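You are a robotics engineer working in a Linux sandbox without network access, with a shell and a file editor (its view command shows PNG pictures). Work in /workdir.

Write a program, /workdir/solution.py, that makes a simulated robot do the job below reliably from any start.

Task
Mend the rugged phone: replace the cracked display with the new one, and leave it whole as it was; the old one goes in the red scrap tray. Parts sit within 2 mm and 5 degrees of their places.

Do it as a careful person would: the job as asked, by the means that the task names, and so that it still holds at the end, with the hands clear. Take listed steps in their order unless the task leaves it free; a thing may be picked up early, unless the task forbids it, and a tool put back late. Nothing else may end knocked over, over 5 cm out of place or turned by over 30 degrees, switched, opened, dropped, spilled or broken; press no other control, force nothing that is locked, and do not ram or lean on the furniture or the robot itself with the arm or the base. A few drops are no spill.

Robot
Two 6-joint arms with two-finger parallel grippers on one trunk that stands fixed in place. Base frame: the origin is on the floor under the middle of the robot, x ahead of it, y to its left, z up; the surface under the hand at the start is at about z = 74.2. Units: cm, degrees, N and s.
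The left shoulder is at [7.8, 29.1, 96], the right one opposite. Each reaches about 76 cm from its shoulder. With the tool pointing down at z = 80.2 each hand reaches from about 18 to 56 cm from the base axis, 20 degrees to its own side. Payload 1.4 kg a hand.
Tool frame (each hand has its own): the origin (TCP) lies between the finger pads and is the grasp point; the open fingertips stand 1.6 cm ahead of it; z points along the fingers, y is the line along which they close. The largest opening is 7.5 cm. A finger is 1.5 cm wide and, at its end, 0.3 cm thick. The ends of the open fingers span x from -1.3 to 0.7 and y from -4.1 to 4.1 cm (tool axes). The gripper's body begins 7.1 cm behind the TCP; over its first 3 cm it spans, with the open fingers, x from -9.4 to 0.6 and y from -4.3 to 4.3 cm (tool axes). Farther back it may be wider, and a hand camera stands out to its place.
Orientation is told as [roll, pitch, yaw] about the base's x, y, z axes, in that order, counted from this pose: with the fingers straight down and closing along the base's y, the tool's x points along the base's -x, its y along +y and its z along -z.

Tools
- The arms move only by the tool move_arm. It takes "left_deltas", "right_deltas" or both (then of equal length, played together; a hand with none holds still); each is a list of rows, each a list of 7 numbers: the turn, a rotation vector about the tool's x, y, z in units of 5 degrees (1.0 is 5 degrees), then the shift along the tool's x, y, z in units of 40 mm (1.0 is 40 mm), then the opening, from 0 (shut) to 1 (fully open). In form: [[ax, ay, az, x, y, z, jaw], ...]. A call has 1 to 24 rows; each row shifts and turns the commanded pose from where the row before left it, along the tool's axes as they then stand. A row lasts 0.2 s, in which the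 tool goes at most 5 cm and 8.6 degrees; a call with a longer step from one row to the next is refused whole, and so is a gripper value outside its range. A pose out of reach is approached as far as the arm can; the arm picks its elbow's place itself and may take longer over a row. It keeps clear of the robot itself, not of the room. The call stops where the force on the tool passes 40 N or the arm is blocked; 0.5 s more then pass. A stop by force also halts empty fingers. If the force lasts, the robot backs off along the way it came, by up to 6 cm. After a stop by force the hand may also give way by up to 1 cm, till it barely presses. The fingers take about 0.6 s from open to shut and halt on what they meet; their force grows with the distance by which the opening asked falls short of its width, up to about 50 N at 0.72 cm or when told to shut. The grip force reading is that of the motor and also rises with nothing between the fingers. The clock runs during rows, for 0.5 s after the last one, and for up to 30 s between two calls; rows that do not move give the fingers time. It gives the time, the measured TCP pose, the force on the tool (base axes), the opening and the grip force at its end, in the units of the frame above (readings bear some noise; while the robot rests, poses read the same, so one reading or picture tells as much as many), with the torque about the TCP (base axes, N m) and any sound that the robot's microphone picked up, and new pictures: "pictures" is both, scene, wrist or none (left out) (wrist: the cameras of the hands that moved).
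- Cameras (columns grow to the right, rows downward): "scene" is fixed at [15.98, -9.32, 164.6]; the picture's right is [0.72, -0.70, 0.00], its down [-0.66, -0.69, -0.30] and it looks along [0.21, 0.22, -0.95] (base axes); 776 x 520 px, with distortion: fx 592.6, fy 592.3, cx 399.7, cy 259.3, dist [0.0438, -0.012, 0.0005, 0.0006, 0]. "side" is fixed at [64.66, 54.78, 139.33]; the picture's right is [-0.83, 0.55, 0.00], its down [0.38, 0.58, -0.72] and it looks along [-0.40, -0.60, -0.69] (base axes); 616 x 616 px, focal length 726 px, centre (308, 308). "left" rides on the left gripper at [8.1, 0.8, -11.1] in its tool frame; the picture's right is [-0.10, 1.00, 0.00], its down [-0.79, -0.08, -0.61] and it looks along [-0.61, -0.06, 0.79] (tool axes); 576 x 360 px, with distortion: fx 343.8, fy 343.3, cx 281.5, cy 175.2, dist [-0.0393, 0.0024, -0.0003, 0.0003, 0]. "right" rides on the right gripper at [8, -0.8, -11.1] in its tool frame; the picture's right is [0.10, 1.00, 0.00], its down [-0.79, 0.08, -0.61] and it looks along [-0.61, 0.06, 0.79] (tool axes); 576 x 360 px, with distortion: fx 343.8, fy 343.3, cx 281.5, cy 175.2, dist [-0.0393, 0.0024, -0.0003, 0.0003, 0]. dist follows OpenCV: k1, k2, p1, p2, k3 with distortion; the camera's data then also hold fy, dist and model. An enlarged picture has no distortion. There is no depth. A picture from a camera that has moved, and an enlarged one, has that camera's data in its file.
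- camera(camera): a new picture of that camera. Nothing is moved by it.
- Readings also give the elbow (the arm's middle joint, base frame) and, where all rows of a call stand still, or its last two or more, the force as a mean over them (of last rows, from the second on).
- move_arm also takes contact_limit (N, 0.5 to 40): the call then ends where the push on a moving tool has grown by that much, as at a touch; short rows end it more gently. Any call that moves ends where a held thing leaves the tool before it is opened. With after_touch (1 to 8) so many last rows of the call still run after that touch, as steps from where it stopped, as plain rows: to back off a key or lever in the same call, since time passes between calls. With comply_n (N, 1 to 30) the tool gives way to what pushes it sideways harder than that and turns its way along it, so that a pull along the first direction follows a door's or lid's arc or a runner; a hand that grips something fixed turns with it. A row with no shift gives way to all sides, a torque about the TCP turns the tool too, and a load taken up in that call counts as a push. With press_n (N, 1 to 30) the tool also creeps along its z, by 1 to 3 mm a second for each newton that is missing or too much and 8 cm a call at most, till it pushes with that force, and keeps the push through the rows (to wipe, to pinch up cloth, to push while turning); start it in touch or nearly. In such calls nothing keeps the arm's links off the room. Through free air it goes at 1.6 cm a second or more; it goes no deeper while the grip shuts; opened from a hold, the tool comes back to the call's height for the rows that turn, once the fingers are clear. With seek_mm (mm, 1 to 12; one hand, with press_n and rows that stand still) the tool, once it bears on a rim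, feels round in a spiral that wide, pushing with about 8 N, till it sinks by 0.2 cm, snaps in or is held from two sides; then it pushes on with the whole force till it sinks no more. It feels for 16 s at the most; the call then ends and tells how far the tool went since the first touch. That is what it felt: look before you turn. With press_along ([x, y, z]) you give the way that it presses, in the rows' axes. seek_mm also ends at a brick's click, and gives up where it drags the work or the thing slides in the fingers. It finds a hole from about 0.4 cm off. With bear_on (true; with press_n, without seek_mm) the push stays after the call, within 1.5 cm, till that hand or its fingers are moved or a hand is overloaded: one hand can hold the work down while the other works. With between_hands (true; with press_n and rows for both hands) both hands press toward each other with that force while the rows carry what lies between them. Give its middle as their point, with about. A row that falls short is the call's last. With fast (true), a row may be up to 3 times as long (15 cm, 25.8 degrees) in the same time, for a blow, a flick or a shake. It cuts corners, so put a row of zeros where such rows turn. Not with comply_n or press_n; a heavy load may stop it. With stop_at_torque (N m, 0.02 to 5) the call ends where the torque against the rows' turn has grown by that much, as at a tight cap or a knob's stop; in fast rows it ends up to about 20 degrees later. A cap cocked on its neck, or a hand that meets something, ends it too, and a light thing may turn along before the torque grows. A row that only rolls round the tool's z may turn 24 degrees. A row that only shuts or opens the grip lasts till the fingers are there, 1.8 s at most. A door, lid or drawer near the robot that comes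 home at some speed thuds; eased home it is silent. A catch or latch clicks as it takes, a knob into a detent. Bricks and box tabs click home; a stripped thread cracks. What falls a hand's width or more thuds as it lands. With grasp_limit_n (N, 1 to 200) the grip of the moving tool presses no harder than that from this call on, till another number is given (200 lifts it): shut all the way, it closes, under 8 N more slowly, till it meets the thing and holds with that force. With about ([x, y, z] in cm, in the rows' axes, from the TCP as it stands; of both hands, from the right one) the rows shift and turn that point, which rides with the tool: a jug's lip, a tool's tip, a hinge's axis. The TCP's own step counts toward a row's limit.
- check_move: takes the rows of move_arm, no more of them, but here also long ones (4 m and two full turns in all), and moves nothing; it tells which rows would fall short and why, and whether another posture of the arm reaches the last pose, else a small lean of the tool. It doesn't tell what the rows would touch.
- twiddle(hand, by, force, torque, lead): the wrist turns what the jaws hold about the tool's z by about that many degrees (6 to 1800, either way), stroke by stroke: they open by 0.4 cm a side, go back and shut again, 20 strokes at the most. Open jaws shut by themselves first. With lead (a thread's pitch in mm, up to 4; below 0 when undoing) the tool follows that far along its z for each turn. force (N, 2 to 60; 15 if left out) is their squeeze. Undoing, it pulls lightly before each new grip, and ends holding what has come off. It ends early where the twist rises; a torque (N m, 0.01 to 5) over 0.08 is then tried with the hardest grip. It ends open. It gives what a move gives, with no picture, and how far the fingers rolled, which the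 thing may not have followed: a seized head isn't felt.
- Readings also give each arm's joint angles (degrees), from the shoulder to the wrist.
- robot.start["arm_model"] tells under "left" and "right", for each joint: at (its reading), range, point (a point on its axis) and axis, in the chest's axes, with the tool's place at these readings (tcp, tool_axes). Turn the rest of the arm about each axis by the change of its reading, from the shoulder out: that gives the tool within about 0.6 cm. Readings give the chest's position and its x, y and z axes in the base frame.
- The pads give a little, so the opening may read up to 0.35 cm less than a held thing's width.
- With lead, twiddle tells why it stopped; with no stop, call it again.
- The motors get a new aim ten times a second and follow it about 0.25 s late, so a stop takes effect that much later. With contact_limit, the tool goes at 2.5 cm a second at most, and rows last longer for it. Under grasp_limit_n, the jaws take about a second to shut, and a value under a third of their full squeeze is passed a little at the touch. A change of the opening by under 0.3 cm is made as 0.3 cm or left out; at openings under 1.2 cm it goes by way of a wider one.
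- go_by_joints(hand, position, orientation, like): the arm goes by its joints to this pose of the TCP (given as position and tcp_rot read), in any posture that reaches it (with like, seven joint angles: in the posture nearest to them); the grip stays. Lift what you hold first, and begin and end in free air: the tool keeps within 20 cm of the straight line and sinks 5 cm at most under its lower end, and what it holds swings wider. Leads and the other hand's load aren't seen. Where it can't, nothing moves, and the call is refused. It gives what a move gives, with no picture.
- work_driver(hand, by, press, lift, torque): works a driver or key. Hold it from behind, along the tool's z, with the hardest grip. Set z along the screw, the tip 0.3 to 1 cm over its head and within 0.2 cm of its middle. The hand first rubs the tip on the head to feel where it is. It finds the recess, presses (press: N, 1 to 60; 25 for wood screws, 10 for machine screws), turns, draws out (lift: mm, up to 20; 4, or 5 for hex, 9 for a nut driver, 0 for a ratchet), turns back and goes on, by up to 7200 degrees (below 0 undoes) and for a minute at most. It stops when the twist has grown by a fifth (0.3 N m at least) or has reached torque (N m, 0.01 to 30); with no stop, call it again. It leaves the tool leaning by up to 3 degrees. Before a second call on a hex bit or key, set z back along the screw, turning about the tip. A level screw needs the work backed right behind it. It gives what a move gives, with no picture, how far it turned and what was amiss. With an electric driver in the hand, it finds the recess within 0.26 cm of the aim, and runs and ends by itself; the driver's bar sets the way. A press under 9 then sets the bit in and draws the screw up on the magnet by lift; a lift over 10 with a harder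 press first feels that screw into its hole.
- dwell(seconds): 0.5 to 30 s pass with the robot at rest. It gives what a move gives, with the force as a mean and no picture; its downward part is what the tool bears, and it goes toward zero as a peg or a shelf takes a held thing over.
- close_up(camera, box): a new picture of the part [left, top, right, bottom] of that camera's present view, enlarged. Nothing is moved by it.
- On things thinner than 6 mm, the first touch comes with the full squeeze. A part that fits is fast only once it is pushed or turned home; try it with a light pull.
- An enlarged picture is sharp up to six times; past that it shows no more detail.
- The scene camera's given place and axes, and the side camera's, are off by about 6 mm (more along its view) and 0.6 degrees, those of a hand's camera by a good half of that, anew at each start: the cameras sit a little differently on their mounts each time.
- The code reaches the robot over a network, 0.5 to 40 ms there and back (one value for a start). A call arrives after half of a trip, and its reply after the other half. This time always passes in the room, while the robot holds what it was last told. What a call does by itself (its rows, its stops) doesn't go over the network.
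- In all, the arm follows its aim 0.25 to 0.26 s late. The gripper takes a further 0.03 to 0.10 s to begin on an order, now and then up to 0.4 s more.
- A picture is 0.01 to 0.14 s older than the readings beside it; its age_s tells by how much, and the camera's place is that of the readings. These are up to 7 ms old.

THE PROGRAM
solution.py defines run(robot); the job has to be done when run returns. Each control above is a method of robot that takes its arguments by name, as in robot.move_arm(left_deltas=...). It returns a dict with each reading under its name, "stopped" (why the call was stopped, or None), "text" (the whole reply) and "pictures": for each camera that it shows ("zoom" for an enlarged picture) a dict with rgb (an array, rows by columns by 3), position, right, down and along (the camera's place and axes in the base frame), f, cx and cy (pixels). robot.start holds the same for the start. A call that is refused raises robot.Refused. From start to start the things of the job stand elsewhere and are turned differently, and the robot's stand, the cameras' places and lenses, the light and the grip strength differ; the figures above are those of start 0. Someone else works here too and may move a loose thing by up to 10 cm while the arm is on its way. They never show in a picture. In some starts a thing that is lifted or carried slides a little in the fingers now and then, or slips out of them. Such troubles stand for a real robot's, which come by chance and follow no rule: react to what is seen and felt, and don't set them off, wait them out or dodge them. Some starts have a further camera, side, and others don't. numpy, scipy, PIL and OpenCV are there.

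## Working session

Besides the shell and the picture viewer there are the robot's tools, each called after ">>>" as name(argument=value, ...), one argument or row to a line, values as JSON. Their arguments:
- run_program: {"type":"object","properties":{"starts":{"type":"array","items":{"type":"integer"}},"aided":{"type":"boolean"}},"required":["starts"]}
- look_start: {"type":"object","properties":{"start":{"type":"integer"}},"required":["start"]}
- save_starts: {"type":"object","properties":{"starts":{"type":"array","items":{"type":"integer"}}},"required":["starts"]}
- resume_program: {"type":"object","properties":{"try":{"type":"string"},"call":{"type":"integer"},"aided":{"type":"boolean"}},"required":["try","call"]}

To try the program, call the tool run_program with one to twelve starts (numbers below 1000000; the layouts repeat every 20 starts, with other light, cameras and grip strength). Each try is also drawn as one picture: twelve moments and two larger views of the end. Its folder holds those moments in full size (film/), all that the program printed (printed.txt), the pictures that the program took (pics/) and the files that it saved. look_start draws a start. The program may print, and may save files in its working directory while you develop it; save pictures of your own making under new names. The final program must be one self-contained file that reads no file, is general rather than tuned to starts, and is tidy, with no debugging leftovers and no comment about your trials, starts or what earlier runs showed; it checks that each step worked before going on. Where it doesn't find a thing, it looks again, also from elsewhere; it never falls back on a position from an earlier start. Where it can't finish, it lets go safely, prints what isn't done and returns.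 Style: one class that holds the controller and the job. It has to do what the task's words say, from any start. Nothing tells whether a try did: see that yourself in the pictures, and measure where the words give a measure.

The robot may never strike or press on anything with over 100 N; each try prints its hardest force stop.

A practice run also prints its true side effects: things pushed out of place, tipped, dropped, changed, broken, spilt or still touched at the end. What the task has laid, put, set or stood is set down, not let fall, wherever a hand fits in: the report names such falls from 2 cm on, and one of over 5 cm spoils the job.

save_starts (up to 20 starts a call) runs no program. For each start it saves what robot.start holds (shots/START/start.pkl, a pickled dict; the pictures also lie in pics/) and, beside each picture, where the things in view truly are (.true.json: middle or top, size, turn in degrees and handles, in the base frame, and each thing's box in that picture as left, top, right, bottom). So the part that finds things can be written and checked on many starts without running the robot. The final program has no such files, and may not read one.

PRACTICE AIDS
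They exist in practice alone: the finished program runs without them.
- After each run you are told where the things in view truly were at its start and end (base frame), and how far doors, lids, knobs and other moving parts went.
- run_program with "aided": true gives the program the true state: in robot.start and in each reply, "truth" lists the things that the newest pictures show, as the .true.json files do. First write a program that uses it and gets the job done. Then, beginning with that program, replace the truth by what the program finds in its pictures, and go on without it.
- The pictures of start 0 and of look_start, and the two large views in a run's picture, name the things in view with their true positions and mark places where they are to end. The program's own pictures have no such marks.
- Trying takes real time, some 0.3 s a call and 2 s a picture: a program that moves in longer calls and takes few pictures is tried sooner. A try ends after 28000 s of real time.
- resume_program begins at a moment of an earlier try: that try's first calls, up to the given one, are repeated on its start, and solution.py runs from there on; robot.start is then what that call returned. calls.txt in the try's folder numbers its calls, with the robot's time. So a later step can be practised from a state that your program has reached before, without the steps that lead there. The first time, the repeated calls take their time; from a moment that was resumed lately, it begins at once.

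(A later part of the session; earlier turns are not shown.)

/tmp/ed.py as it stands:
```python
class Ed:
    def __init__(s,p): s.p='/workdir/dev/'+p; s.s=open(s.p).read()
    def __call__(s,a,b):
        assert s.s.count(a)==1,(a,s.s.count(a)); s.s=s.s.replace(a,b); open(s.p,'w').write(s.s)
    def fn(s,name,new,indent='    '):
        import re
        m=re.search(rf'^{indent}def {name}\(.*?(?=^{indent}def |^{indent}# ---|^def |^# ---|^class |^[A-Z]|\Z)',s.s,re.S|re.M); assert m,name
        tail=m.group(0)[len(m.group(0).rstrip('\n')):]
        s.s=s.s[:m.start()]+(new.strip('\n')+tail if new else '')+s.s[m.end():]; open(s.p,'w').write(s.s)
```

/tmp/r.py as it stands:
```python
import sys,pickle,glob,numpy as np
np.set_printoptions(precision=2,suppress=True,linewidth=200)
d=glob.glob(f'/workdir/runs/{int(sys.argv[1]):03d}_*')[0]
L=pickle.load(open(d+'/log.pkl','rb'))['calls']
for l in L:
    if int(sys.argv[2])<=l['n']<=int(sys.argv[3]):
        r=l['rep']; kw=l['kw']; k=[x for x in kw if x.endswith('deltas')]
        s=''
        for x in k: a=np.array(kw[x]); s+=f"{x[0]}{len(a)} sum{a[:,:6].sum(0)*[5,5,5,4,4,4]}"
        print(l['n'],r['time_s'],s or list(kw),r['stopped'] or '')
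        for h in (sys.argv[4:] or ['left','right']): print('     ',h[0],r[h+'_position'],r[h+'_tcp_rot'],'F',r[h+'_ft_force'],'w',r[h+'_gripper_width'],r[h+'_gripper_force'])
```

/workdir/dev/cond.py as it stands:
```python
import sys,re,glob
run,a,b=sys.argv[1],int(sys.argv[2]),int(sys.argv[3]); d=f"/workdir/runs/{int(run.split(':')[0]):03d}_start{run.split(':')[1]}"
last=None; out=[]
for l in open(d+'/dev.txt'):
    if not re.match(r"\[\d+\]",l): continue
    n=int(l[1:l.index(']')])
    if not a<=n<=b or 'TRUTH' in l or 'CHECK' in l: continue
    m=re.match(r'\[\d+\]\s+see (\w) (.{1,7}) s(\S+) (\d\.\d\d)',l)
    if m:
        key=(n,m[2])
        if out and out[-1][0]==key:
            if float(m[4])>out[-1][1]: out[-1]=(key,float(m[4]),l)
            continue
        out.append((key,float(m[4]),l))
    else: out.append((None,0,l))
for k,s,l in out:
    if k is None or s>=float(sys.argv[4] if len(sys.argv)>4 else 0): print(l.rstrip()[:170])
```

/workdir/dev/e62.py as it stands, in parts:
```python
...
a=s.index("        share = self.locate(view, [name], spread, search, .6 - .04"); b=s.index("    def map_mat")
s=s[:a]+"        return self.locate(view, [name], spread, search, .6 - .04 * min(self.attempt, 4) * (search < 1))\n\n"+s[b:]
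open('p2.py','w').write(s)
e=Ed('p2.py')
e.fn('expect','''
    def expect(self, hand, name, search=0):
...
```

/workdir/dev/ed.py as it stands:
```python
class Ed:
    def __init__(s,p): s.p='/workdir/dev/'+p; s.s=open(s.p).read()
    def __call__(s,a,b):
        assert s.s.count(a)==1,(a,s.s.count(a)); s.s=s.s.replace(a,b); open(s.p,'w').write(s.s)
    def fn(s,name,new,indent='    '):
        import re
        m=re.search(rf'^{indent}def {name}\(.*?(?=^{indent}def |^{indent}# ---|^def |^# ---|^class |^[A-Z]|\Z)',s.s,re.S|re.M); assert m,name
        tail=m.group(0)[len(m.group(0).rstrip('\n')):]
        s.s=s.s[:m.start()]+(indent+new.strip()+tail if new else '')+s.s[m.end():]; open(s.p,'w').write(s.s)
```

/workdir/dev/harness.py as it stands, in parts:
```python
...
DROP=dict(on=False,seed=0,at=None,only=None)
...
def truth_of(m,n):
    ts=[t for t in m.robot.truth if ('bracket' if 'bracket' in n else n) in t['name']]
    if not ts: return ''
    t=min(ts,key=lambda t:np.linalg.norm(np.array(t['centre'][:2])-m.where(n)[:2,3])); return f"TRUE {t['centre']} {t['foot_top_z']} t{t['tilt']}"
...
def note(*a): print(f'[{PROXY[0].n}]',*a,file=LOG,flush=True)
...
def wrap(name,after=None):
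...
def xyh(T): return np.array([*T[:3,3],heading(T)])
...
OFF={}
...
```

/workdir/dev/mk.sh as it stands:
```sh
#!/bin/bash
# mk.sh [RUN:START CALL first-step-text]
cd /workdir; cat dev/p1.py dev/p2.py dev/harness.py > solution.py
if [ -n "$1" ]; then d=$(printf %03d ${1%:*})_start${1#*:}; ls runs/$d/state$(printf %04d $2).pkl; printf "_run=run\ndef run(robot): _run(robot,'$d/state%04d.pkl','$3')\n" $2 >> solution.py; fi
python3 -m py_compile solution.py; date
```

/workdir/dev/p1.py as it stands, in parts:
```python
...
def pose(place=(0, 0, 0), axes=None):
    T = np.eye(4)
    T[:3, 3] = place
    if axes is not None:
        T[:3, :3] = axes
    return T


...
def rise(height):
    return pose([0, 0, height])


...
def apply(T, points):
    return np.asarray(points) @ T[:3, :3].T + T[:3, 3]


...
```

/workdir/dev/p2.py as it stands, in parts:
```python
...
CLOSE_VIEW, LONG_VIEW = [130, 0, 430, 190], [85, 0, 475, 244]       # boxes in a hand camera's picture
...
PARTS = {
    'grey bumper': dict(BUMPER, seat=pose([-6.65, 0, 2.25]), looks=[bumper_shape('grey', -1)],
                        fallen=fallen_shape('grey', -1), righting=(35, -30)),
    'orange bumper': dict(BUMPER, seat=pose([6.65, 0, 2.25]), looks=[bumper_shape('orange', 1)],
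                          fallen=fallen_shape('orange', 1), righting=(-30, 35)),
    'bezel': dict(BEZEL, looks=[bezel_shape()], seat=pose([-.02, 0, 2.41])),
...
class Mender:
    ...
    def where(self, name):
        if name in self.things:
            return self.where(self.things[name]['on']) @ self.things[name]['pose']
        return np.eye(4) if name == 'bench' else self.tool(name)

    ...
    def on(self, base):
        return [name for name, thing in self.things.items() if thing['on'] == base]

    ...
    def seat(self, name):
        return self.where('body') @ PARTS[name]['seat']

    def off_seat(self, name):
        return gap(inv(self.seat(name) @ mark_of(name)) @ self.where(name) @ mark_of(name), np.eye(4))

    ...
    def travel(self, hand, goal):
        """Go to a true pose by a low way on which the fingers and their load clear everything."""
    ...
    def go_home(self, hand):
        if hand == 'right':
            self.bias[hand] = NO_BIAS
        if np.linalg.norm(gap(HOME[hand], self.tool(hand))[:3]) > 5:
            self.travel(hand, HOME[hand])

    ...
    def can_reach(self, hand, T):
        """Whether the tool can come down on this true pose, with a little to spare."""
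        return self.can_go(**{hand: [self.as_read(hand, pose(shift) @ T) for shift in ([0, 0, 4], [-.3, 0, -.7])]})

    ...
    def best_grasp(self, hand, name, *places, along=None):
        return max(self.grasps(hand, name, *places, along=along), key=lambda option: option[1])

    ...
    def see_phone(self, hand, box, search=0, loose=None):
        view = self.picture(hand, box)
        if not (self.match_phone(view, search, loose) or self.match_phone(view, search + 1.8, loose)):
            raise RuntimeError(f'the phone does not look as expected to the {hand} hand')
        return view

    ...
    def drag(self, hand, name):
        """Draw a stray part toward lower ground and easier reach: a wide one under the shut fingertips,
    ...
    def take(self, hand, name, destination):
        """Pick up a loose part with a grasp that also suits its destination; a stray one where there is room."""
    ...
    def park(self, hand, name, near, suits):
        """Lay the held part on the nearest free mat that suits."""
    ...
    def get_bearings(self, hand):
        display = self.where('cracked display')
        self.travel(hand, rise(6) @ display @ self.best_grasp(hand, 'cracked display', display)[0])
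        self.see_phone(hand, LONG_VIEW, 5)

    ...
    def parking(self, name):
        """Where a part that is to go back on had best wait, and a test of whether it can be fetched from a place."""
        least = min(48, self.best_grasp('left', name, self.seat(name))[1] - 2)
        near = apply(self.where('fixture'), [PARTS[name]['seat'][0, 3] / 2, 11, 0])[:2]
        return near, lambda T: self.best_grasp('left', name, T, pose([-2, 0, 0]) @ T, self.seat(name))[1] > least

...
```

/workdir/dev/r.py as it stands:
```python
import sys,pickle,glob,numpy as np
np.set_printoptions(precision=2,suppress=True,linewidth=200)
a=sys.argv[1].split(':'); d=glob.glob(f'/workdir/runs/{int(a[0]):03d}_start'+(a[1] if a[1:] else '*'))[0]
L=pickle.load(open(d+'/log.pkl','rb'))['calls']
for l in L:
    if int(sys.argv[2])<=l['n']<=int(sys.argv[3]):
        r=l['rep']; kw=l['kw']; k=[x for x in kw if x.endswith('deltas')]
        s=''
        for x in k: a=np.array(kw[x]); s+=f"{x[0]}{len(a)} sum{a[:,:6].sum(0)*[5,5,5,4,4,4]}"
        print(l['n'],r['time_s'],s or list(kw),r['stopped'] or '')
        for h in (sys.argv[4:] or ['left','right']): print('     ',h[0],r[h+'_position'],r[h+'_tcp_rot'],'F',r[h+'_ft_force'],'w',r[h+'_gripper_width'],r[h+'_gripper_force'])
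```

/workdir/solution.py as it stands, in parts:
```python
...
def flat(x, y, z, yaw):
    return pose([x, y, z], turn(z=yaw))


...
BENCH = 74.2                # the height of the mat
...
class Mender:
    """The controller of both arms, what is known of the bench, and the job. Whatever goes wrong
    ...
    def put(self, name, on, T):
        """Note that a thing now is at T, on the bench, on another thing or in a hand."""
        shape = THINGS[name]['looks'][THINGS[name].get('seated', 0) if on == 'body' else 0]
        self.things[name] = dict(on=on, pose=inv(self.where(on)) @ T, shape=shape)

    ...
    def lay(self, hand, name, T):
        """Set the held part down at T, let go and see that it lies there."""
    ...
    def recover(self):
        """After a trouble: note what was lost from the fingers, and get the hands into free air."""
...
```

View /tmp/a.png

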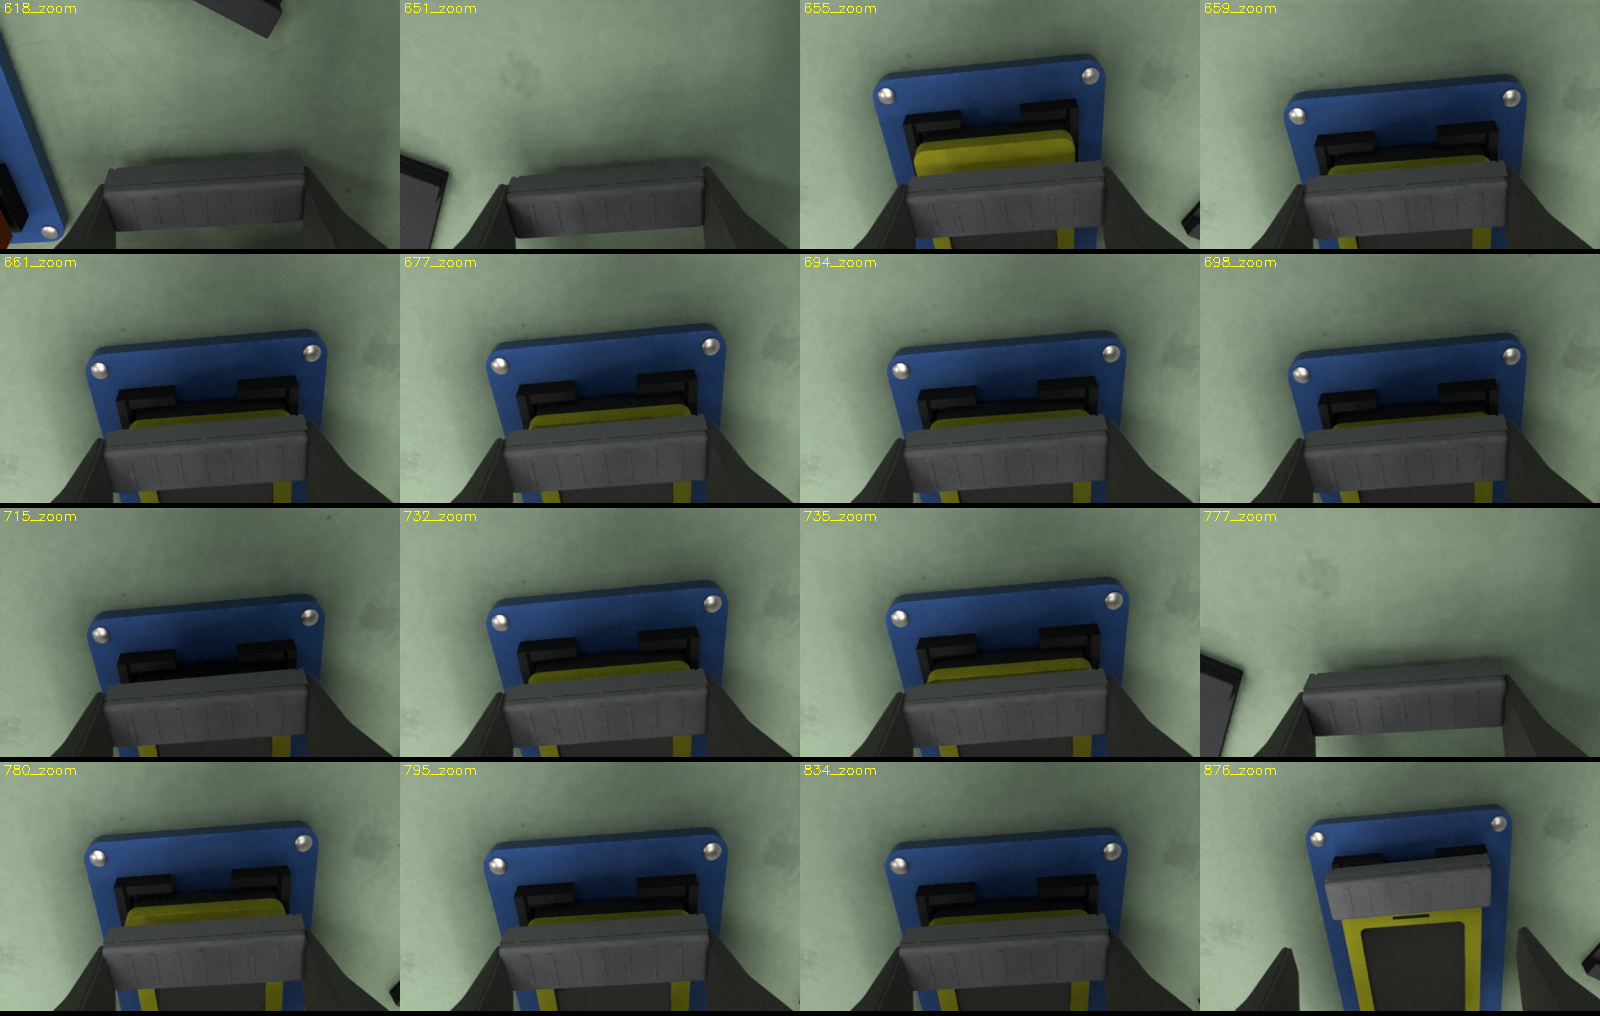

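```bash
cd /workdir/dev; cp p1.py p1_085.py; cp p2.py p2_085.py; cat > e65.py <<'EOF'
from ed import Ed
e=Ed('p2.py')
e("""        self.misfits = 0                                                    # times that this part did not sit
""","""        self.misfits = 0                                                    # times that this part did not sit
        self.cramped = False                                                # whether no room was found in this step
""")
e("""                    return T
        raise RuntimeError('there is no room on the mat')
""","""                    return T
        self.cramped = True
        raise RuntimeError('there is no room on the mat')

    def choosy(self, name, T):
        \"\"\"Whether a part's place must be in easy reach: not if it has lain there before, or room is short.\"\"\"
        return T is not self.spot.get(name) and not self.cramped
""")
e("""        if stray:
            self.drag(hand, name)
        elif self.things[name]['on'] == 'bench':
            self.astray.add(name)
        raise RuntimeError(f'the {name} is out of reach')
""","""        if stray and hand == 'left' and self.best_grasp('right', name, T)[1] > 40:
            self.bring(name)
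        elif stray:
            self.drag(hand, name)
        elif self.things[name]['on'] == 'bench':
            self.astray.add(name)
        raise RuntimeError(f'the {name} was out of reach')

    def bring(self, name):
        \"\"\"Have the right hand lay a part where the left one can take it.\"\"\"
        self.go_home('left')
        if not self.on('right'):
            self.get_bearings('right')
        self.take('right', name, self.where(name))
        self.park('right', name, *self.parking(name))
""")
e("""            bend = min(self.bend(hand, pose(shift) @ T @ held) for shift in ([0, 0, 0], [-1, 0, -1.5]))
            return bend > 42 and suits(T) and self.can_reach(hand, T @ held)
""","""            choosy = self.choosy(name, T)
            bend = min(self.bend(hand, pose(shift) @ T @ held) for shift in ([0, 0, 0], [-choosy, 0, -1.5 * choosy]))
            return bend > 42 * choosy and suits(T) and self.can_reach(hand, T @ held)
""")
e.fn('get_bearings','''    def get_bearings(self, hand):
        """Learn a hand's bias from above the phone, if it reaches so far."""
        display = self.seat('cracked display')
        grasp, merit = self.best_grasp(hand, 'cracked display', display)
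        if merit:
            self.travel(hand, rise(6) @ display @ grasp)
            self.see_phone(hand, LONG_VIEW, 5)
''')
e("""        self.part = name
        if not self.on('right'):
            self.go_home('right')
""","""        self.part = name
        if name in self.on('right') and name != 'cracked display':
            self.bring(name)
        if not self.on('right'):
            self.go_home('right')
""")
e.fn('parking','''    def parking(self, name):
        """Where a part that is to go back on had best wait, and a test of whether it can be fetched from a place."""
        def suits(T):
            choosy = self.choosy(name, T)
            return self.best_grasp('left', name, T, pose([-2 * choosy, 0, 0]) @ T, self.seat(name))[1] > least * choosy

        least = min(48, self.best_grasp('left', name, self.seat(name))[1] - 2)
        return apply(self.where('fixture'), [PARTS[name]['seat'][0, 3] / 2, 11, 0])[:2], suits
''')
e("""        self.misfits = 0
        for self.attempt""","""        self.misfits, self.cramped = 0, False
        for self.attempt""")
EOF
PYTHONPATH=. python3 e65.py; diff p2_085.py p2.py; awk 'length>120' p2.py; cat >> harness.py <<'EOF'
wrap('bring',lambda m,r,n:f'{n} {xyh(m.where(n))}')
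wrap('hook_on',lambda m,r,n,*a:f"{n} {a} {r} {m.off_seat(n)} F {m.reply['left_ft_force']} {truth_of(m,n)}")
EOF
./mk.sh
```

```text
140a141
>         self.cramped = False                                                # whether no room was found in this step
462a464
>         self.cramped = True
464a467,470
>     def choosy(self, name, T):
>         """Whether a part's place must be in easy reach: not if it has lain there before, or room is short."""
>         return T is not self.spot.get(name) and not self.cramped
> 
824c830,832
<         if stray:
---
>         if stray and hand == 'left' and self.best_grasp('right', name, T)[1] > 40:
>             self.bring(name)
>         elif stray:
828c836,844
<         raise RuntimeError(f'the {name} is out of reach')
---
>         raise RuntimeError(f'the {name} was out of reach')
> 
>     def bring(self, name):
>         """Have the right hand lay a part where the left one can take it."""
>         self.go_home('left')
>         if not self.on('right'):
>             self.get_bearings('right')
>         self.take('right', name, self.where(name))
>         self.park('right', name, *self.parking(name))
845,846c861,863
<             bend = min(self.bend(hand, pose(shift) @ T @ held) for shift in ([0, 0, 0], [-1, 0, -1.5]))
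<             return bend > 42 and suits(T) and self.can_reach(hand, T @ held)
---
>             choosy = self.choosy(name, T)
>             bend = min(self.bend(hand, pose(shift) @ T @ held) for shift in ([0, 0, 0], [-choosy, 0, -1.5 * choosy]))
>             return bend > 42 * choosy and suits(T) and self.can_reach(hand, T @ held)
1117,1119c1134,1139
<         display = self.where('cracked display')
<         self.travel(hand, rise(6) @ display @ self.best_grasp(hand, 'cracked display', display)[0])
<         self.see_phone(hand, LONG_VIEW, 5)
---
>         """Learn a hand's bias from above the phone, if it reaches so far."""
>         display = self.seat('cracked display')
>         grasp, merit = self.best_grasp(hand, 'cracked display', display)
>         if merit:
>             self.travel(hand, rise(6) @ display @ grasp)
>             self.see_phone(hand, LONG_VIEW, 5)
1130a1151,1152
>         if name in self.on('right') and name != 'cracked display':
>             self.bring(name)
1142a1165,1168
>         def suits(T):
>             choosy = self.choosy(name, T)
>             return self.best_grasp('left', name, T, pose([-2 * choosy, 0, 0]) @ T, self.seat(name))[1] > least * choosy
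> 
1144,1145c1170
<         near = apply(self.where('fixture'), [PARTS[name]['seat'][0, 3] / 2, 11, 0])[:2]
<         return near, lambda T: self.best_grasp('left', name, T, pose([-2, 0, 0]) @ T, self.seat(name))[1] > least
---
>         return apply(self.where('fixture'), [PARTS[name]['seat'][0, 3] / 2, 11, 0])[:2], suits
1257c1282
<         self.misfits = 0
---
>         self.misfits, self.cramped = 0, False
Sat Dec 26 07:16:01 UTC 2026
```

>>> run_program(
  starts=[410259,229,238,219],
  aided=true,
)

```text
start 410259: the program ran to its end; ended at 721 s after 648 calls; force stops 0; side effects: none; picture: runs/087_start410259/film.png
truly, at the start (base frame, cm): rugged phone body middle [43.0, -0.5, 76.3], turned -90.0 degrees; new display middle [44.5, 12.2, 75.5], turned -101.0 degrees; phone bezel middle [43.0, -0.5, 77.0], turned -90.0 degrees; orange bumper middle [49.6, -0.5, 77.1], turned -90.0 degrees; grey bumper middle [36.4, -0.5, 77.1], turned -90.0 degrees; cracked display middle [43.0, -0.5, 76.8], turned -90.0 degrees; scrap top [43.0, -23.0, 74.6], turned -90.0 degrees; screen rest middle [44.5, 12.2, 74.7], turned -104.0 degrees; red scrap tray middle [43.0, -23.0, 75.4], turned -90.0 degrees; leaflet middle [64.8, -8.1, 87.5], turned -94.0 degrees; purple cloth middle [41.8, -48.2, 75.5], its own corners [[45.0, -41.5, 74.2], [38.7, -46.9, 74.1], [36.2, -58.6, 74.1], [52.6, -47.1, 74.1]], 25% lying open
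truly, at the end (base frame, cm): rugged phone body middle [43.0, -0.5, 76.3], turned -90.0 degrees; new display middle [43.0, -0.5, 76.8], turned -90.0 degrees; phone bezel middle [43.0, -0.5, 77.0], turned -90.0 degrees; orange bumper middle [49.7, -0.5, 77.1], turned -90.0 degrees; grey bumper middle [36.4, -0.5, 77.1], turned -90.0 degrees; cracked display middle [43.4, -23.1, 74.8], turned -90.0 degrees; scrap top [43.0, -23.0, 74.6], turned -90.0 degrees; purple cloth middle [41.8, -48.2, 75.5], its own corners [[45.0, -41.5, 74.2], [38.7, -46.9, 74.1], [36.2, -58.6, 74.1], [52.6, -47.1, 74.1]], 25% lying open; red scrap tray middle [43.0, -23.0, 75.4], turned -90.0 degrees; screen rest middle [44.5, 12.2, 74.7], turned -104.0 degrees
0 ok ; 6 ok ; 10 right ok ; 16 left ok ; 23 ok ; 29 grey bumper ok ; 79 orange bumper ok ; Trouble: a pose was out of reach of the right arm.
132 bezel ok 1; 194 near bracket ok ; 221 far bracket ok ; 257 cracked display ok ; 290 new display ok ; 336 far bracket ok ; 397 near bracket ok ; 432 bezel ok ; Trouble: stopped in row 2 (left hand): the arm was blocked; the commanded pose is now the measured one.
475 orange bumper ok 1; Trouble: the grey bumper was not where it had been.
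569 grey bumper ok 1; 643 ok ; The phone is mended.
calls 648 t 720.8

start 229: the program ran to its end; ended at 947 s after 878 calls; force stops 0; side effects: none; picture: runs/087_start229/film.png
truly, at the start (base frame, cm): rugged phone body middle [38.0, 14.5, 76.3], turned -90.0 degrees; new display middle [35.7, 26.8, 75.5], turned -117.0 degrees; phone bezel middle [38.0, 14.5, 77.0], turned -90.0 degrees; orange bumper middle [44.6, 14.5, 77.1], turned -90.0 degrees; grey bumper middle [31.4, 14.5, 77.1], turned -90.0 degrees; cracked display middle [38.0, 14.5, 76.8], turned -90.0 degrees; scrap top [38.0, -8.0, 74.6], turned -90.0 degrees; screen rest middle [35.7, 26.8, 74.7], turned -120.0 degrees; red scrap tray middle [38.0, -8.0, 75.4], turned -90.0 degrees; leaflet middle [59.9, 18.2, 87.5], turned -87.0 degrees; purple cloth middle [36.8, -33.2, 75.5], its own corners [[40.0, -26.5, 74.2], [33.7, -31.9, 74.1], [31.2, -43.6, 74.1], [47.6, -32.1, 74.1]], 25% lying open
truly, at the end (base frame, cm): rugged phone body middle [38.0, 14.5, 76.3], turned -90.0 degrees; new display middle [38.0, 14.4, 76.8], turned -90.0 degrees; display bracket middle [44.0, 14.5, 76.9], turned -90.0 degrees; display bracket middle [32.0, 14.4, 76.9], turned -89.0 degrees; phone bezel middle [38.0, 14.5, 77.0], turned -90.0 degrees; orange bumper middle [44.6, 14.5, 77.1], turned -91.0 degrees; grey bumper middle [31.3, 14.5, 77.1], turned -90.0 degrees; cracked display middle [38.1, -7.8, 74.8], turned -90.0 degrees; scrap top [38.0, -8.0, 74.6], turned -90.0 degrees; purple cloth middle [36.8, -33.2, 75.5], its own corners [[40.0, -26.5, 74.2], [33.7, -31.9, 74.1], [31.2, -43.6, 74.1], [47.6, -32.1, 74.1]], 25% lying open; screen rest middle [35.7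, 26.8, 74.7], turned -120.0 degrees; red scrap tray middle [38.0, -8.0, 75.4], turned -90.0 degrees; leaflet middle [59.9, 18.2, 87.5], turned -87.0 degrees
0 ok ; 6 ok ; 10 right ok ; 16 left ok ; 23 ok ; 33 grey bumper ok ; 87 orange bumper ok ; 143 bezel ok ; 206 near bracket ok ; 232 far bracket ok ; 261 cracked display ok ; 292 new display ok ; 335 far bracket ok ; 403 near bracket ok ; Trouble: the bezel was not where it had been.
Trouble: the bezel does not go into its seat.
Trouble: the near bracket was not where it had been.
456 bezel ok 3; 789 orange bumper ok ; 832 grey bumper ok ; 873 ok ; The phone is mended.
calls 878 t 947.0

start 238: the program ran to its end; ended at 663 s after 576 calls; force stops 0; side effects: none; picture: runs/087_start238/film.png
truly, at the start (base frame, cm): rugged phone body middle [38.0, 4.5, 76.3], turned -90.0 degrees; new display middle [27.8, 15.9, 75.5], turned -53.0 degrees; phone bezel middle [38.0, 4.5, 77.0], turned -90.0 degrees; orange bumper middle [44.6, 4.5, 77.1], turned -90.0 degrees; grey bumper middle [31.3, 4.5, 77.1], turned -90.0 degrees; cracked display middle [38.0, 4.5, 76.8], turned -90.0 degrees; scrap top [38.0, -18.0, 74.6], turned -90.0 degrees; red scrap tray middle [38.0, -18.0, 75.4], turned -90.0 degrees; screen rest middle [27.8, 15.9, 74.7], turned -56.0 degrees; leaflet middle [59.9, 3.3, 87.5], turned -88.0 degrees; purple cloth middle [36.9, -43.2, 75.5], its own corners [[40.0, -36.5, 74.2], [33.8, -41.9, 74.1], [31.2, -53.6, 74.1], [47.6, -42.1, 74.1]], 25% lying open
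truly, at the end (base frame, cm): rugged phone body middle [38.0, 4.5, 76.3], turned -90.0 degrees; new display middle [38.0, 4.5, 76.8], turned -90.0 degrees; display bracket middle [44.0, 4.6, 76.9], turned -90.0 degrees; phone bezel middle [38.0, 4.5, 77.0], turned -90.0 degrees; orange bumper middle [44.7, 4.5, 77.1], turned -89.0 degrees; grey bumper middle [31.4, 4.5, 77.1], turned -90.0 degrees; cracked display middle [38.2, -18.1, 74.8], turned -89.0 degrees; scrap top [38.0, -18.0, 74.6], turned -90.0 degrees; purple cloth middle [36.9, -43.2, 75.5], its own corners [[40.0, -36.5, 74.2], [33.8, -41.9, 74.1], [31.2, -53.6, 74.1], [47.6, -42.1, 74.1]], 25% lying open; red scrap tray middle [38.0, -18.0, 75.4], turned -90.0 degrees; screen rest middle [27.8, 15.9, 74.7], turned -56.0 degrees
0 ok ; 6 ok ; 10 right ok ; 16 left ok ; 25 ok ; 35 grey bumper ok ; 91 orange bumper ok ; 142 bezel ok ; 202 near bracket ok ; 226 far bracket ok ; 258 cracked display ok ; 294 new display ok ; 334 far bracket ok ; 377 near bracket ok ; 431 bezel ok ; 484 orange bumper ok ; 533 grey bumper ok ; 571 ok ; The phone is mended.
calls 576 t 663.5

start 219: the program ran to its end; ended at 775 s after 673 calls; force stops 0; side effects: none; picture: runs/087_start219/film.png
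truly, at the start (base frame, cm): rugged phone body middle [43.0, -0.5, 76.3], turned -90.0 degrees; new display middle [44.5, 12.2, 75.5], turned -101.0 degrees; phone bezel middle [43.0, -0.5, 77.0], turned -90.0 degrees; orange bumper middle [49.6, -0.5, 77.1], turned -90.0 degrees; grey bumper middle [36.4, -0.5, 77.1], turned -90.0 degrees; cracked display middle [43.0, -0.5, 76.8], turned -90.0 degrees; scrap top [43.0, -23.0, 74.6], turned -90.0 degrees; red scrap tray middle [43.0, -23.0, 75.4], turned -90.0 degrees; screen rest middle [44.5, 12.2, 74.7], turned -104.0 degrees; purple cloth middle [41.8, -48.2, 75.5], its own corners [[45.0, -41.5, 74.2], [38.7, -46.9, 74.1], [36.2, -58.6, 74.1], [52.6, -47.1, 74.1]], 25% lying open; leaflet middle [64.8, -8.1, 87.5], turned -94.0 degrees
truly, at the end (base frame, cm): rugged phone body middle [43.0, -0.5, 76.3], turned -90.0 degrees; new display middle [43.0, -0.5, 76.8], turned -90.0 degrees; phone bezel middle [43.0, -0.5, 77.0], turned -90.0 degrees; orange bumper middle [49.7, -0.5, 77.2], turned -92.0 degrees; grey bumper middle [36.4, -0.5, 77.1], turned -91.0 degrees; cracked display middle [43.4, -23.1, 74.8], turned -90.0 degrees; scrap top [43.0, -23.0, 74.6], turned -90.0 degrees; purple cloth middle [41.8, -48.2, 75.5], its own corners [[45.0, -41.5, 74.2], [38.7, -46.9, 74.1], [36.2, -58.6, 74.1], [52.6, -47.1, 74.1]], 25% lying open; red scrap tray middle [43.0, -23.0, 75.4], turned -90.0 degrees; screen rest middle [44.5, 12.2, 74.7], turned -104.0 degrees
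0 ok ; 6 ok ; 10 right ok ; 16 left ok ; 23 ok ; 29 grey bumper ok ; 81 orange bumper ok ; 143 bezel ok ; 200 near bracket ok ; 229 far bracket ok ; 275 cracked display ok ; 311 new display ok ; 388 far bracket ok ; 448 near bracket ok ; 492 bezel ok ; Trouble: stopped in row 2 (left hand): the arm was blocked; the commanded pose is now the measured one.
544 orange bumper ok 1; 629 grey bumper ok ; 668 ok ; The phone is mended.
calls 673 t 775.3
```

```bash
cd /workdir; python3 dev/cond.py 87:410259 476 569 2 | cut -c1-200; echo; python3 dev/cond.py 87:219 545 629 2| cut -c1-200; echo; python3 dev/cond.py 87:229 456 640 2 | cut -c1-200
```

```text
[488]   grasp orange bumper w=6.31 lean 30 held [ 0.06  0.   -0.07  0.22  0.15 -0.  ]
[490]   measure_hold orange bumper [0.61 0.04 2.19]
[500]   align orange bumper (np.float64(0.35), 0) -> [ 0.32 -0.02]
[501]   lower orange bumper [ 0.2   0.01  0.7   0.3   0.31 -0.32]
[503]   hook_on orange bumper (0.35, 0.5, 0.25) False [ 0.07  0.05  0.61 -0.24 -0.61  0.16] F [-1.9, 2.1, 5.5] TRUE [49.3, -0.5, 78.0] [77.2, 78.8] t2
[542]   align orange bumper (np.float64(0.35), 0) -> [ 0.37 -0.04]
[543]   lower orange bumper [ 0.36 -0.02  0.98  0.93 -0.52 -0.26]
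[545]   hook_on orange bumper (0.35, 0.8, 0.45) False [-0.02 -0.09  0.65 -0.19 -0.9   0.02] F [-0.9, 0.7, 6.8] TRUE [49.5, -0.7, 78.0] [77.3, 78.7] t1
[554]   align orange bumper (np.float64(0.55), 0) -> [0.61 0.03]
[555]   lower orange bumper [ 0.51  0.12  0.67  0.56 -0.1  -0.09]
[562] HEARD snap
[562] STOPPED stopped in row 2 (left hand): the arm was blocked; the commanded pose is now the measured one
[564] TROUBLE in command stopped in row 2 (left hand): the arm was blocked; the commanded pose is now the measured one
[569]   sits orange bumper True [ 0.  0.  0. -0.  0. -0.] [] TRUE [49.6, -0.5, 77.1] [76.4, 77.9] t0
[569] =====  grey bumper t=637

[559]   grasp orange bumper w=6.38 lean 25 held [-0.09  0.    0.01  0.21 -1.15  0.  ]
[561]   measure_hold orange bumper [0.67 0.   2.11]
[568]   align orange bumper (np.float64(0.35), 0) -> [ 0.42 -0.02]
[569]   lower orange bumper [ 0.29  0.07  0.64  0.11  0.06 -0.15]
[578] STOPPED stopped in row 2 (left hand): the arm was blocked; the commanded pose is now the measured one
[580] TROUBLE in command stopped in row 2 (left hand): the arm was blocked; the commanded pose is now the measured one
[594]   lay orange bumper [50.4  20.8  74.2  -0.07] -> [50.64 20.75 74.01 -3.65]
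[606]   grasp orange bumper w=6.36 lean 25 held [-0.08  0.    0.03 -0.04 -0.21 -0.  ]
[608]   measure_hold orange bumper [0.6  0.   2.04]
[617]   align orange bumper (np.float64(0.35), 0) -> [ 0.42 -0.04]
[618]   lower orange bumper [ 0.32  0.05  0.52  0.78 -0.21  0.04]
[624] HEARD snap
[625]   press orange bumper True [-0.12  0.07  0.09  0.37 -0.4  -0.06]
[625]   hook_on orange bumper (0.35, 0.5, 0.25) True [-0.12  0.07  0.09  0.37 -0.4  -0.06] F [-0.6, -1.4, 2.4] TRUE [49.7, -0.5, 77.1] [76.4, 77.9] t1
[629]   sits orange bumper True [ 0.  0.  0. -0.  0.  0.] [] TRUE [49.7, -0.5, 77.2] [76.4, 77.9] t0
[629] =====  grey bumper t=728

[456] =====  bezel t=550
[462]   lose bezel [38.95 38.93 74.2  -0.48]
[462] TROUBLE in expect the bezel was not where it had been
[473]   inspect bezel 0.99 [41.26 44.36 74.25 -0.12]
[473]   seek bezel [41.26 44.36 74.25 -0.12] tilt [ 4.68 -0.92]
[494]   grasp bezel w=5.94 lean -1 held [-0.18  0.   -0.22 -0.35  0.32  0.  ]
[506]   lay bezel [39.   38.8  74.2  -0.19] -> [38.65 38.9  74.13 -0.04]
[510]   sits far bracket True [-0.1  -0.01  0.1   0.01 -0.06 -0.15] [] TRUE [43.9, 14.5, 76.9] [76.7, 77.1] t0
[514]   sits near bracket True [-0.11 -0.01  0.09  0.03  0.01 -0.83] [] TRUE [31.9, 14.5, 76.9] [76.7, 77.1] t0
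[529]   grasp bezel w=5.94 lean -1 held [-0.06  0.   -0.12 -0.    0.12  0.  ]
[531]   measure_hold bezel [-4.03  0.    1.66]
[540]   align bezel [0. 0.] -> [0.03 0.02]
[541]   lower bezel [-0.14  0.01  0.24  0.36 -0.04 -0.37]
[542]   sits bezel False [-0.13  0.02  0.45  0.37 -0.27 -0.34] [0] TRUE [37.8, 14.6, 77.4] [77.0, 77.8] t1
[544]   align bezel [0. 0.] -> [ 0.06 -0.06]
[545]   lower bezel [-0.22  0.06  0.07  0.09  0.52  0.03]
[546]   sits bezel False [-0.12 -0.    0.39 -0.03  0.33  0.08] [0] TRUE [37.8, 14.5, 77.4] [77.0, 77.7] t0
[559]   align bezel [0.07 0.  ] -> [0.06 0.02]
[560]   lower bezel [-0.17  0.08  0.19  0.15  0.66 -0.27]
[561]   sits bezel False [-0.12  0.02  0.39 -0.01  0.44 -0.25] [0] TRUE [37.8, 14.6, 77.4] [77.0, 77.8] t0
[567]   align bezel [-0.07  0.  ] -> [-0.08 -0.06]
[568]   lower bezel [-0.27  0.04  0.12 -0.07  0.43 -0.01]
[569]   sits bezel False [-0.12  0.01  0.43 -0.11  0.14  0.1 ] [0] TRUE [37.8, 14.6, 77.4] [77.0, 77.8] t0
[572]   align bezel [ 0.   -0.07] -> [-0.05 -0.05]
[573]   lower bezel [-0.22  0.01  0.18  0.16  0.53 -0.16]
[574]   sits bezel False [-0.12 -0.04  0.41  0.06  0.26 -0.15] [0] TRUE [37.8, 14.5, 77.4] [77.0, 77.8] t0
[579]   align bezel [0.   0.07] -> [0.02 0.  ]
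[580]   lower bezel [-0.15  0.08  0.2   0.41  0.51 -0.21]
[581]   sits bezel False [-0.12  0.03  0.41  0.32  0.28 -0.18] [0] TRUE [37.8, 14.6, 77.4] [77.0, 77.8] t0
[584]   align bezel [0.14 0.  ] -> [ 0.09 -0.05]
[585]   lower bezel [-0.11 -0.1   0.28  0.08  0.6  -0.43]
[586]   sits bezel False [-0.11 -0.09  0.41 -0.01  0.47 -0.25] [0] TRUE [37.8, 14.5, 77.4] [76.9, 77.8] t1
[593]   align bezel [-0.14  0.  ] -> [-0.14  0.04]
[594]   lower bezel [-0.3   0.12  0.16  0.1   0.3   0.19]
[595]   sits bezel False [-0.17  0.07  0.47  0.12 -0.08  0.18] [0] TRUE [37.8, 14.6, 77.4] [77.1, 77.8] t0
[595] TROUBLE in fit the bezel does not go into its seat
[609]   lay bezel [39.   38.8  74.2  -0.19] -> [38.77 38.87 74.41 -0.28]
[613]   sits far bracket True [-0.1   0.04  0.12  0.02 -0.08 -0.3 ] [] TRUE [43.9, 14.6, 76.9] [76.7, 77.1] t0
[617]   lose near bracket [32.94 15.4  77.06 -1.18]
[617] TROUBLE in expect the near bracket was not where it had been
[623]   sits far bracket True [-0.11  0.04  0.13  0.04 -0.11 -0.32] [] TRUE [43.9, 14.6, 76.9] [76.7, 77.1] t0
[636]   inspect near bracket 0.93 [32.5  15.41 76.81 -0.63]
[636]   seek near bracket [32.5  15.41 76.81 -0.63] tilt [ -0.8  -12.38]
```

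```bash
cd /workdir; python3 dev/cond.py 87:229 832 873 0 | cut -c1-200;  python3 dev/cond.py 87:410259 569 610 2 | cut -c1-200; grep -h "  lay " runs/087_start410259/dev.txt runs/087_start238/dev.txt; python3 dev/r.py 87:219 572 596 left | cut -c1-200
```

```text
[832]    see l fixture s0.8 0.93 slack[ 0.01 -0.06 -0.16 -0.05 -0.01  0.15]
[832]    see l orange  s0 0.79
[832]   sits orange bumper True [-0.  0. -0.  0. -0. -0.] [] TRUE [44.6, 14.5, 77.1] [76.4, 77.9] t0
[832] =====  grey bumper t=899
[838]    see l grey bu s2 0.81 grey [-0.53 -0.74 -0.27  0.02 -0.    1.37]
[840]    see l grey bu s0.6 0.91 grey [-0.03 -0.07 -0.01  0.01  0.   -0.23]
[846]    see l grey bu s0 0.89 grey [ 0.01 -0.05  0.15  0.01 -0.    0.03]
[849]   grasp grey bumper w=6.36 lean 5 held [-0.03 -0.    0.02  0.05  0.26 -0.  ]
[851]    see l grey bu s0.4 0.62 grey [ 0.04  0.    0.03  0.1   0.01 -0.12]
[851]   measure_hold grey bumper [0.13 0.   2.04]
[854]    see l fixture s1.5 0.95 slack[ 0.35 -0.38 -0.05  1.    0.53 -0.31]
[854]    see l grey bu s0 0.98
[859]    see l fixture s0 0.96 slack[-0.01 -0.05 -0.05  0.05 -0.06  0.01]
[859]    see l grey bu s0 0.98
[859]   align grey bumper (np.float64(-0.35), 0) -> [-0.25 -0.03]
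[860]   lower grey bumper [-0.52  0.08  0.54  0.34  0.11 -0.3 ]
[868] HEARD snap
[869]   press grey bumper True [ 0.04 -0.03 -0.13  0.25  0.1  -0.52]
[869]   hook_on grey bumper (0.35, 0.5, 0.25) True [ 0.04 -0.03 -0.13  0.25  0.1  -0.52] F [0.8, 0.7, 6.0] TRUE [31.3, 14.5, 77.2] [76.4, 77.9] t1
[873]    see l fixture s0.8 0.95 slack[-0.07 -0.05 -0.03 -0.74 -0.22 -0.02]
[873]    see l grey bu s0 1.00
[873]   sits grey bumper True [-0. -0. -0.  0. -0. -0.] [] TRUE [31.3, 14.5, 77.1] [76.4, 77.9] t0
[873] ===== withdraw t=940
[569]   sits orange bumper True [ 0.  0.  0. -0.  0. -0.] [] TRUE [49.6, -0.5, 77.1] [76.4, 77.9] t0
[569] =====  grey bumper t=637
[574]   lose grey bumper [ 35.26 -11.48  74.2   -0.59]
[574] TROUBLE in expect the grey bumper was not where it had been
[585]   inspect grey bumper 0.90 [28.43 -8.17 74.81  4.62]
[585]   seek grey bumper [28.43 -8.17 74.81  4.62] tilt [-0.    3.71]
[597]   grasp grey bumper w=6.34 lean 4 held [0.02 0.   0.28 0.16 0.19 0.  ]
[609]   lay grey bumper [34.2  13.6  74.2  -0.23] -> [33.78 13.68 74.34 -0.55]
[79]   lay grey bumper [ 35.4  -11.6   74.2   -0.23] -> [ 35.26 -11.48  74.55  -0.59]
[132]   lay orange bumper [ 42.6  -11.6   74.2   -0.23] -> [ 42.5  -11.4   74.42  -0.66]
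[194]   lay bezel [43.8  23.2  74.2  -0.23] -> [43.82 22.83 74.01 -0.87]
[221]   lay near bracket [34.2  13.   74.2  -0.23] -> [34.15 12.92 74.    0.26]
[257]   lay far bracket [ 31.8  17.8  74.2 -60. ] -> [ 31.39  17.87  74.15 -57.28]
[287]   lay cracked display [ 44.76 -25.19  74.45  -0.11] -> [ 44.59 -25.3   74.45  -0.37]
[609]   lay grey bumper [34.2  13.6  74.2  -0.23] -> [33.78 13.68 74.34 -0.55]
[91]   lay grey bumper [42.6  17.2  74.2   0.16] -> [42.14 17.5  74.29 -0.31]
[142]   lay orange bumper [37.8  17.2  74.2   0.16] -> [37.58 17.33 73.95 -0.22]
[202]   lay bezel [38.4  28.   74.2   0.16] -> [38.28 28.29 73.97  0.21]
[226]   lay near bracket [30.6  -7.4  74.2   0.16] -> [30.53 -7.27 74.66  0.56]
[258]   lay far bracket [40.8  -5.   74.2   0.16] -> [40.85 -5.01 74.68  0.42]
[291]   lay cracked display [ 38.71 -17.86  74.21   0.2 ] -> [ 38.57 -17.89  74.36   0.98]
572 667.0 l2 sum[-1.82  3.71  0.26  1.81  0.88  0.48] 
      l [49.05, 0.25, 78.78] [0.5, -20.1, -2.0] F [1.8, -0.9, 6.1] w 6.55 44.7
573 668.0 l2 sum[-1.4   2.63  0.56  1.51  0.6   1.22] 
      l [49.02, 0.31, 78.69] [0.6, -20.0, -2.0] F [0.6, 0.2, 11.9] w 6.55 45.0
574 668.9 l2 sum[-1.4   2.63  0.55  1.48  0.59  1.22] 
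      l [48.99, 0.39, 78.6] [1.0, -20.3, -2.1] F [1.8, -3.0, 17.4] w 6.55 44.5
575 669.9 l2 sum[-1.4   2.63  0.54  1.46  0.57  1.22] 
      l [48.95, 0.48, 78.5] [1.4, -20.3, -2.2] F [-0.9, 0.1, 18.2] w 6.55 45.1
576 670.8 l2 sum[-1.41  2.64  0.53  1.43  0.56  1.22] 
      l [48.77, 0.64, 78.28] [1.8, -19.9, -2.4] F [-0.6, -0.8, 22.0] w 6.55 45.5
577 671.7 l2 sum[-1.41  2.64  0.52  1.4   0.55  1.22] 
      l [48.6, 0.78, 77.91] [2.4, -19.5, -2.6] F [-3.0, 0.1, 26.2] w 6.55 45.0
578 672.9 l2 sum[-1.41  2.64  0.51  1.37  0.54  1.22] stopped in row 2 (left hand): the arm was blocked; the commanded pose is now the measured one
      l [49.16, 0.36, 78.68] [1.6, -21.0, -2.2] F [-0.1, 0.1, 5.3] w 6.55 45.8
579 673.6 ['hand', 'position', 'orientation', 'like'] 
      l [49.17, 0.28, 78.77] [1.5, -21.2, -2.2] F [1.8, -1.6, 3.3] w 6.55 45.0
580 674.4 ['hand', 'position', 'orientation', 'like'] 
      l [49.18, 0.28, 78.78] [1.5, -21.2, -2.2] F [1.8, -2.6, 1.7] w 6.55 45.5
581 675.1 l1 sum[ 0.34 -0.67 -0.1  -0.39 -0.16 -0.43] 
      l [49.18, 0.24, 78.8] [1.4, -21.2, -2.2] F [0.2, -1.1, 0.3] w 6.55 45.0
582 675.9 r1 sum[ 0.08 -0.34  0.1  -0.07 -0.01 -0.11] 
      l [49.18, 0.24, 78.81] [1.4, -21.2, -2.2] F [0.8, -0.6, 0.0] w 6.55 44.9
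584 679.3 l3 sum[ 1.64 -1.45 -1.   -2.11 -0.07 -3.37] 
      l [49.3, 0.27, 80.75] [1.2, -21.3, -2.0] F [-0.1, -0.8, -2.9] w 6.55 44.3
585 683.0 l16 sum[ 0.04  1.03  0.81  1.62 20.39  1.9 ] 
      l [49.77, 20.44, 79.43] [0.3, -20.5, -1.6] F [4.9, -1.4, -1.7] w 6.55 44.9
586 683.8 ['hand', 'position', 'orientation', 'like'] 
      l [49.8, 20.41, 79.48] [0.2, -20.6, -1.7] F [5.0, -0.9, -1.9] w 6.55 44.5
588 685.4 l3 sum[-0.37  3.68 -0.4   2.85 -0.61  3.77] 
      l [49.18, 20.16, 77.01] [0.4, -19.3, -1.8] F [0.8, 0.4, 0.3] w 6.55 45.5
589 686.1 ['hand', 'position', 'orientation', 'like'] 
      l [49.22, 20.11, 77.0] [0.3, -19.4, -1.8] F [-0.1, 0.8, 0.8] w 6.55 45.1
590 688.1 l7 sum[-0.97 -0.12  0.66  0.48  1.02  1.82] 
      l [49.23, 20.45, 76.39] [0.7, -19.2, -1.8] F [-1.9, -0.9, 9.3] w 6.55 45.2
591 688.8 l1 sum[ 0.14 -1.14 -0.39 -1.36 -0.38 -2.26] 
      l [49.24, 20.42, 76.44] [0.6, -19.2, -1.8] F [-2.2, -0.6, 2.9] w 6.55 45.4
592 690.0 l3 sum[0. 0. 0. 0. 0. 0.] 
      l [49.24, 20.37, 76.46] [0.7, -19.3, -1.9] F [-0.8, 1.3, 0.0] w 7.5 0.0
593 691.9 l7 sum[ 0.44 -2.02 -0.19 -2.5  -0.22 -4.63] 
      l [49.35, 20.31, 80.05] [0.5, -19.7, -1.9] F [-0.7, 0.6, -2.4] w 7.5 0.1
596 693.1 l2 sum[ 1.5   1.88  5.    2.62 -0.29  3.23] 
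      l [49.46, 20.13, 79.06] [0.7, -20.8, -5.8] F [0.4, 0.4, 1.6] w 7.5 0.0
```

```bash
cd /workdir/dev; ./mk.sh; cat >> ../solution.py <<'EOF'
_p2=Mender.persist; _rooms=Mender.rooms
def far(m,name,x,y,yaw):
    was=m.where(name); T=flat(x,y,BENCH,yaw); m.go_home('left'); m.get_bearings('right'); m.take('right',name,T); m.lay('right',name,T); m.go_home('right')
    m.put(name,'bench',was); m.spot.pop(name,None); note('FAR',name,xyh(T))
def persist2(m,step,*a):
    if not a or a[0] not in PARTS: return _p2(m,step,*a)
    if m.where('fixture')[1,3]<2:
        if 'bumper' not in a[0]: return True
        if a[0]=='orange bumper' and a[0] in m.on('bench') and not OFF.get('done'):
            OFF['done']=1; k=int(abs(m.where('tray')[0,3])*1000)%2
            try: far(m,'orange bumper',*[(50,-12,15),(48,-13,-20)][k])
            except RuntimeError as e: note('FAR failed',e); m.recover()
        return _p2(m,step,*a)
    if 'new display' in m.on('body'): return True
    if a[0]=='new display':
        DROP.update(on=True,only=['new display']); Mender.rooms=lambda m,name,near,margin:[m.spot[name]]
    return _p2(m,step,*a)
Mender.persist=persist2
EOF
python3 -m py_compile ../solution.py && echo OK
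```

```text
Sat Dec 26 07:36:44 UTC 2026
OK
```

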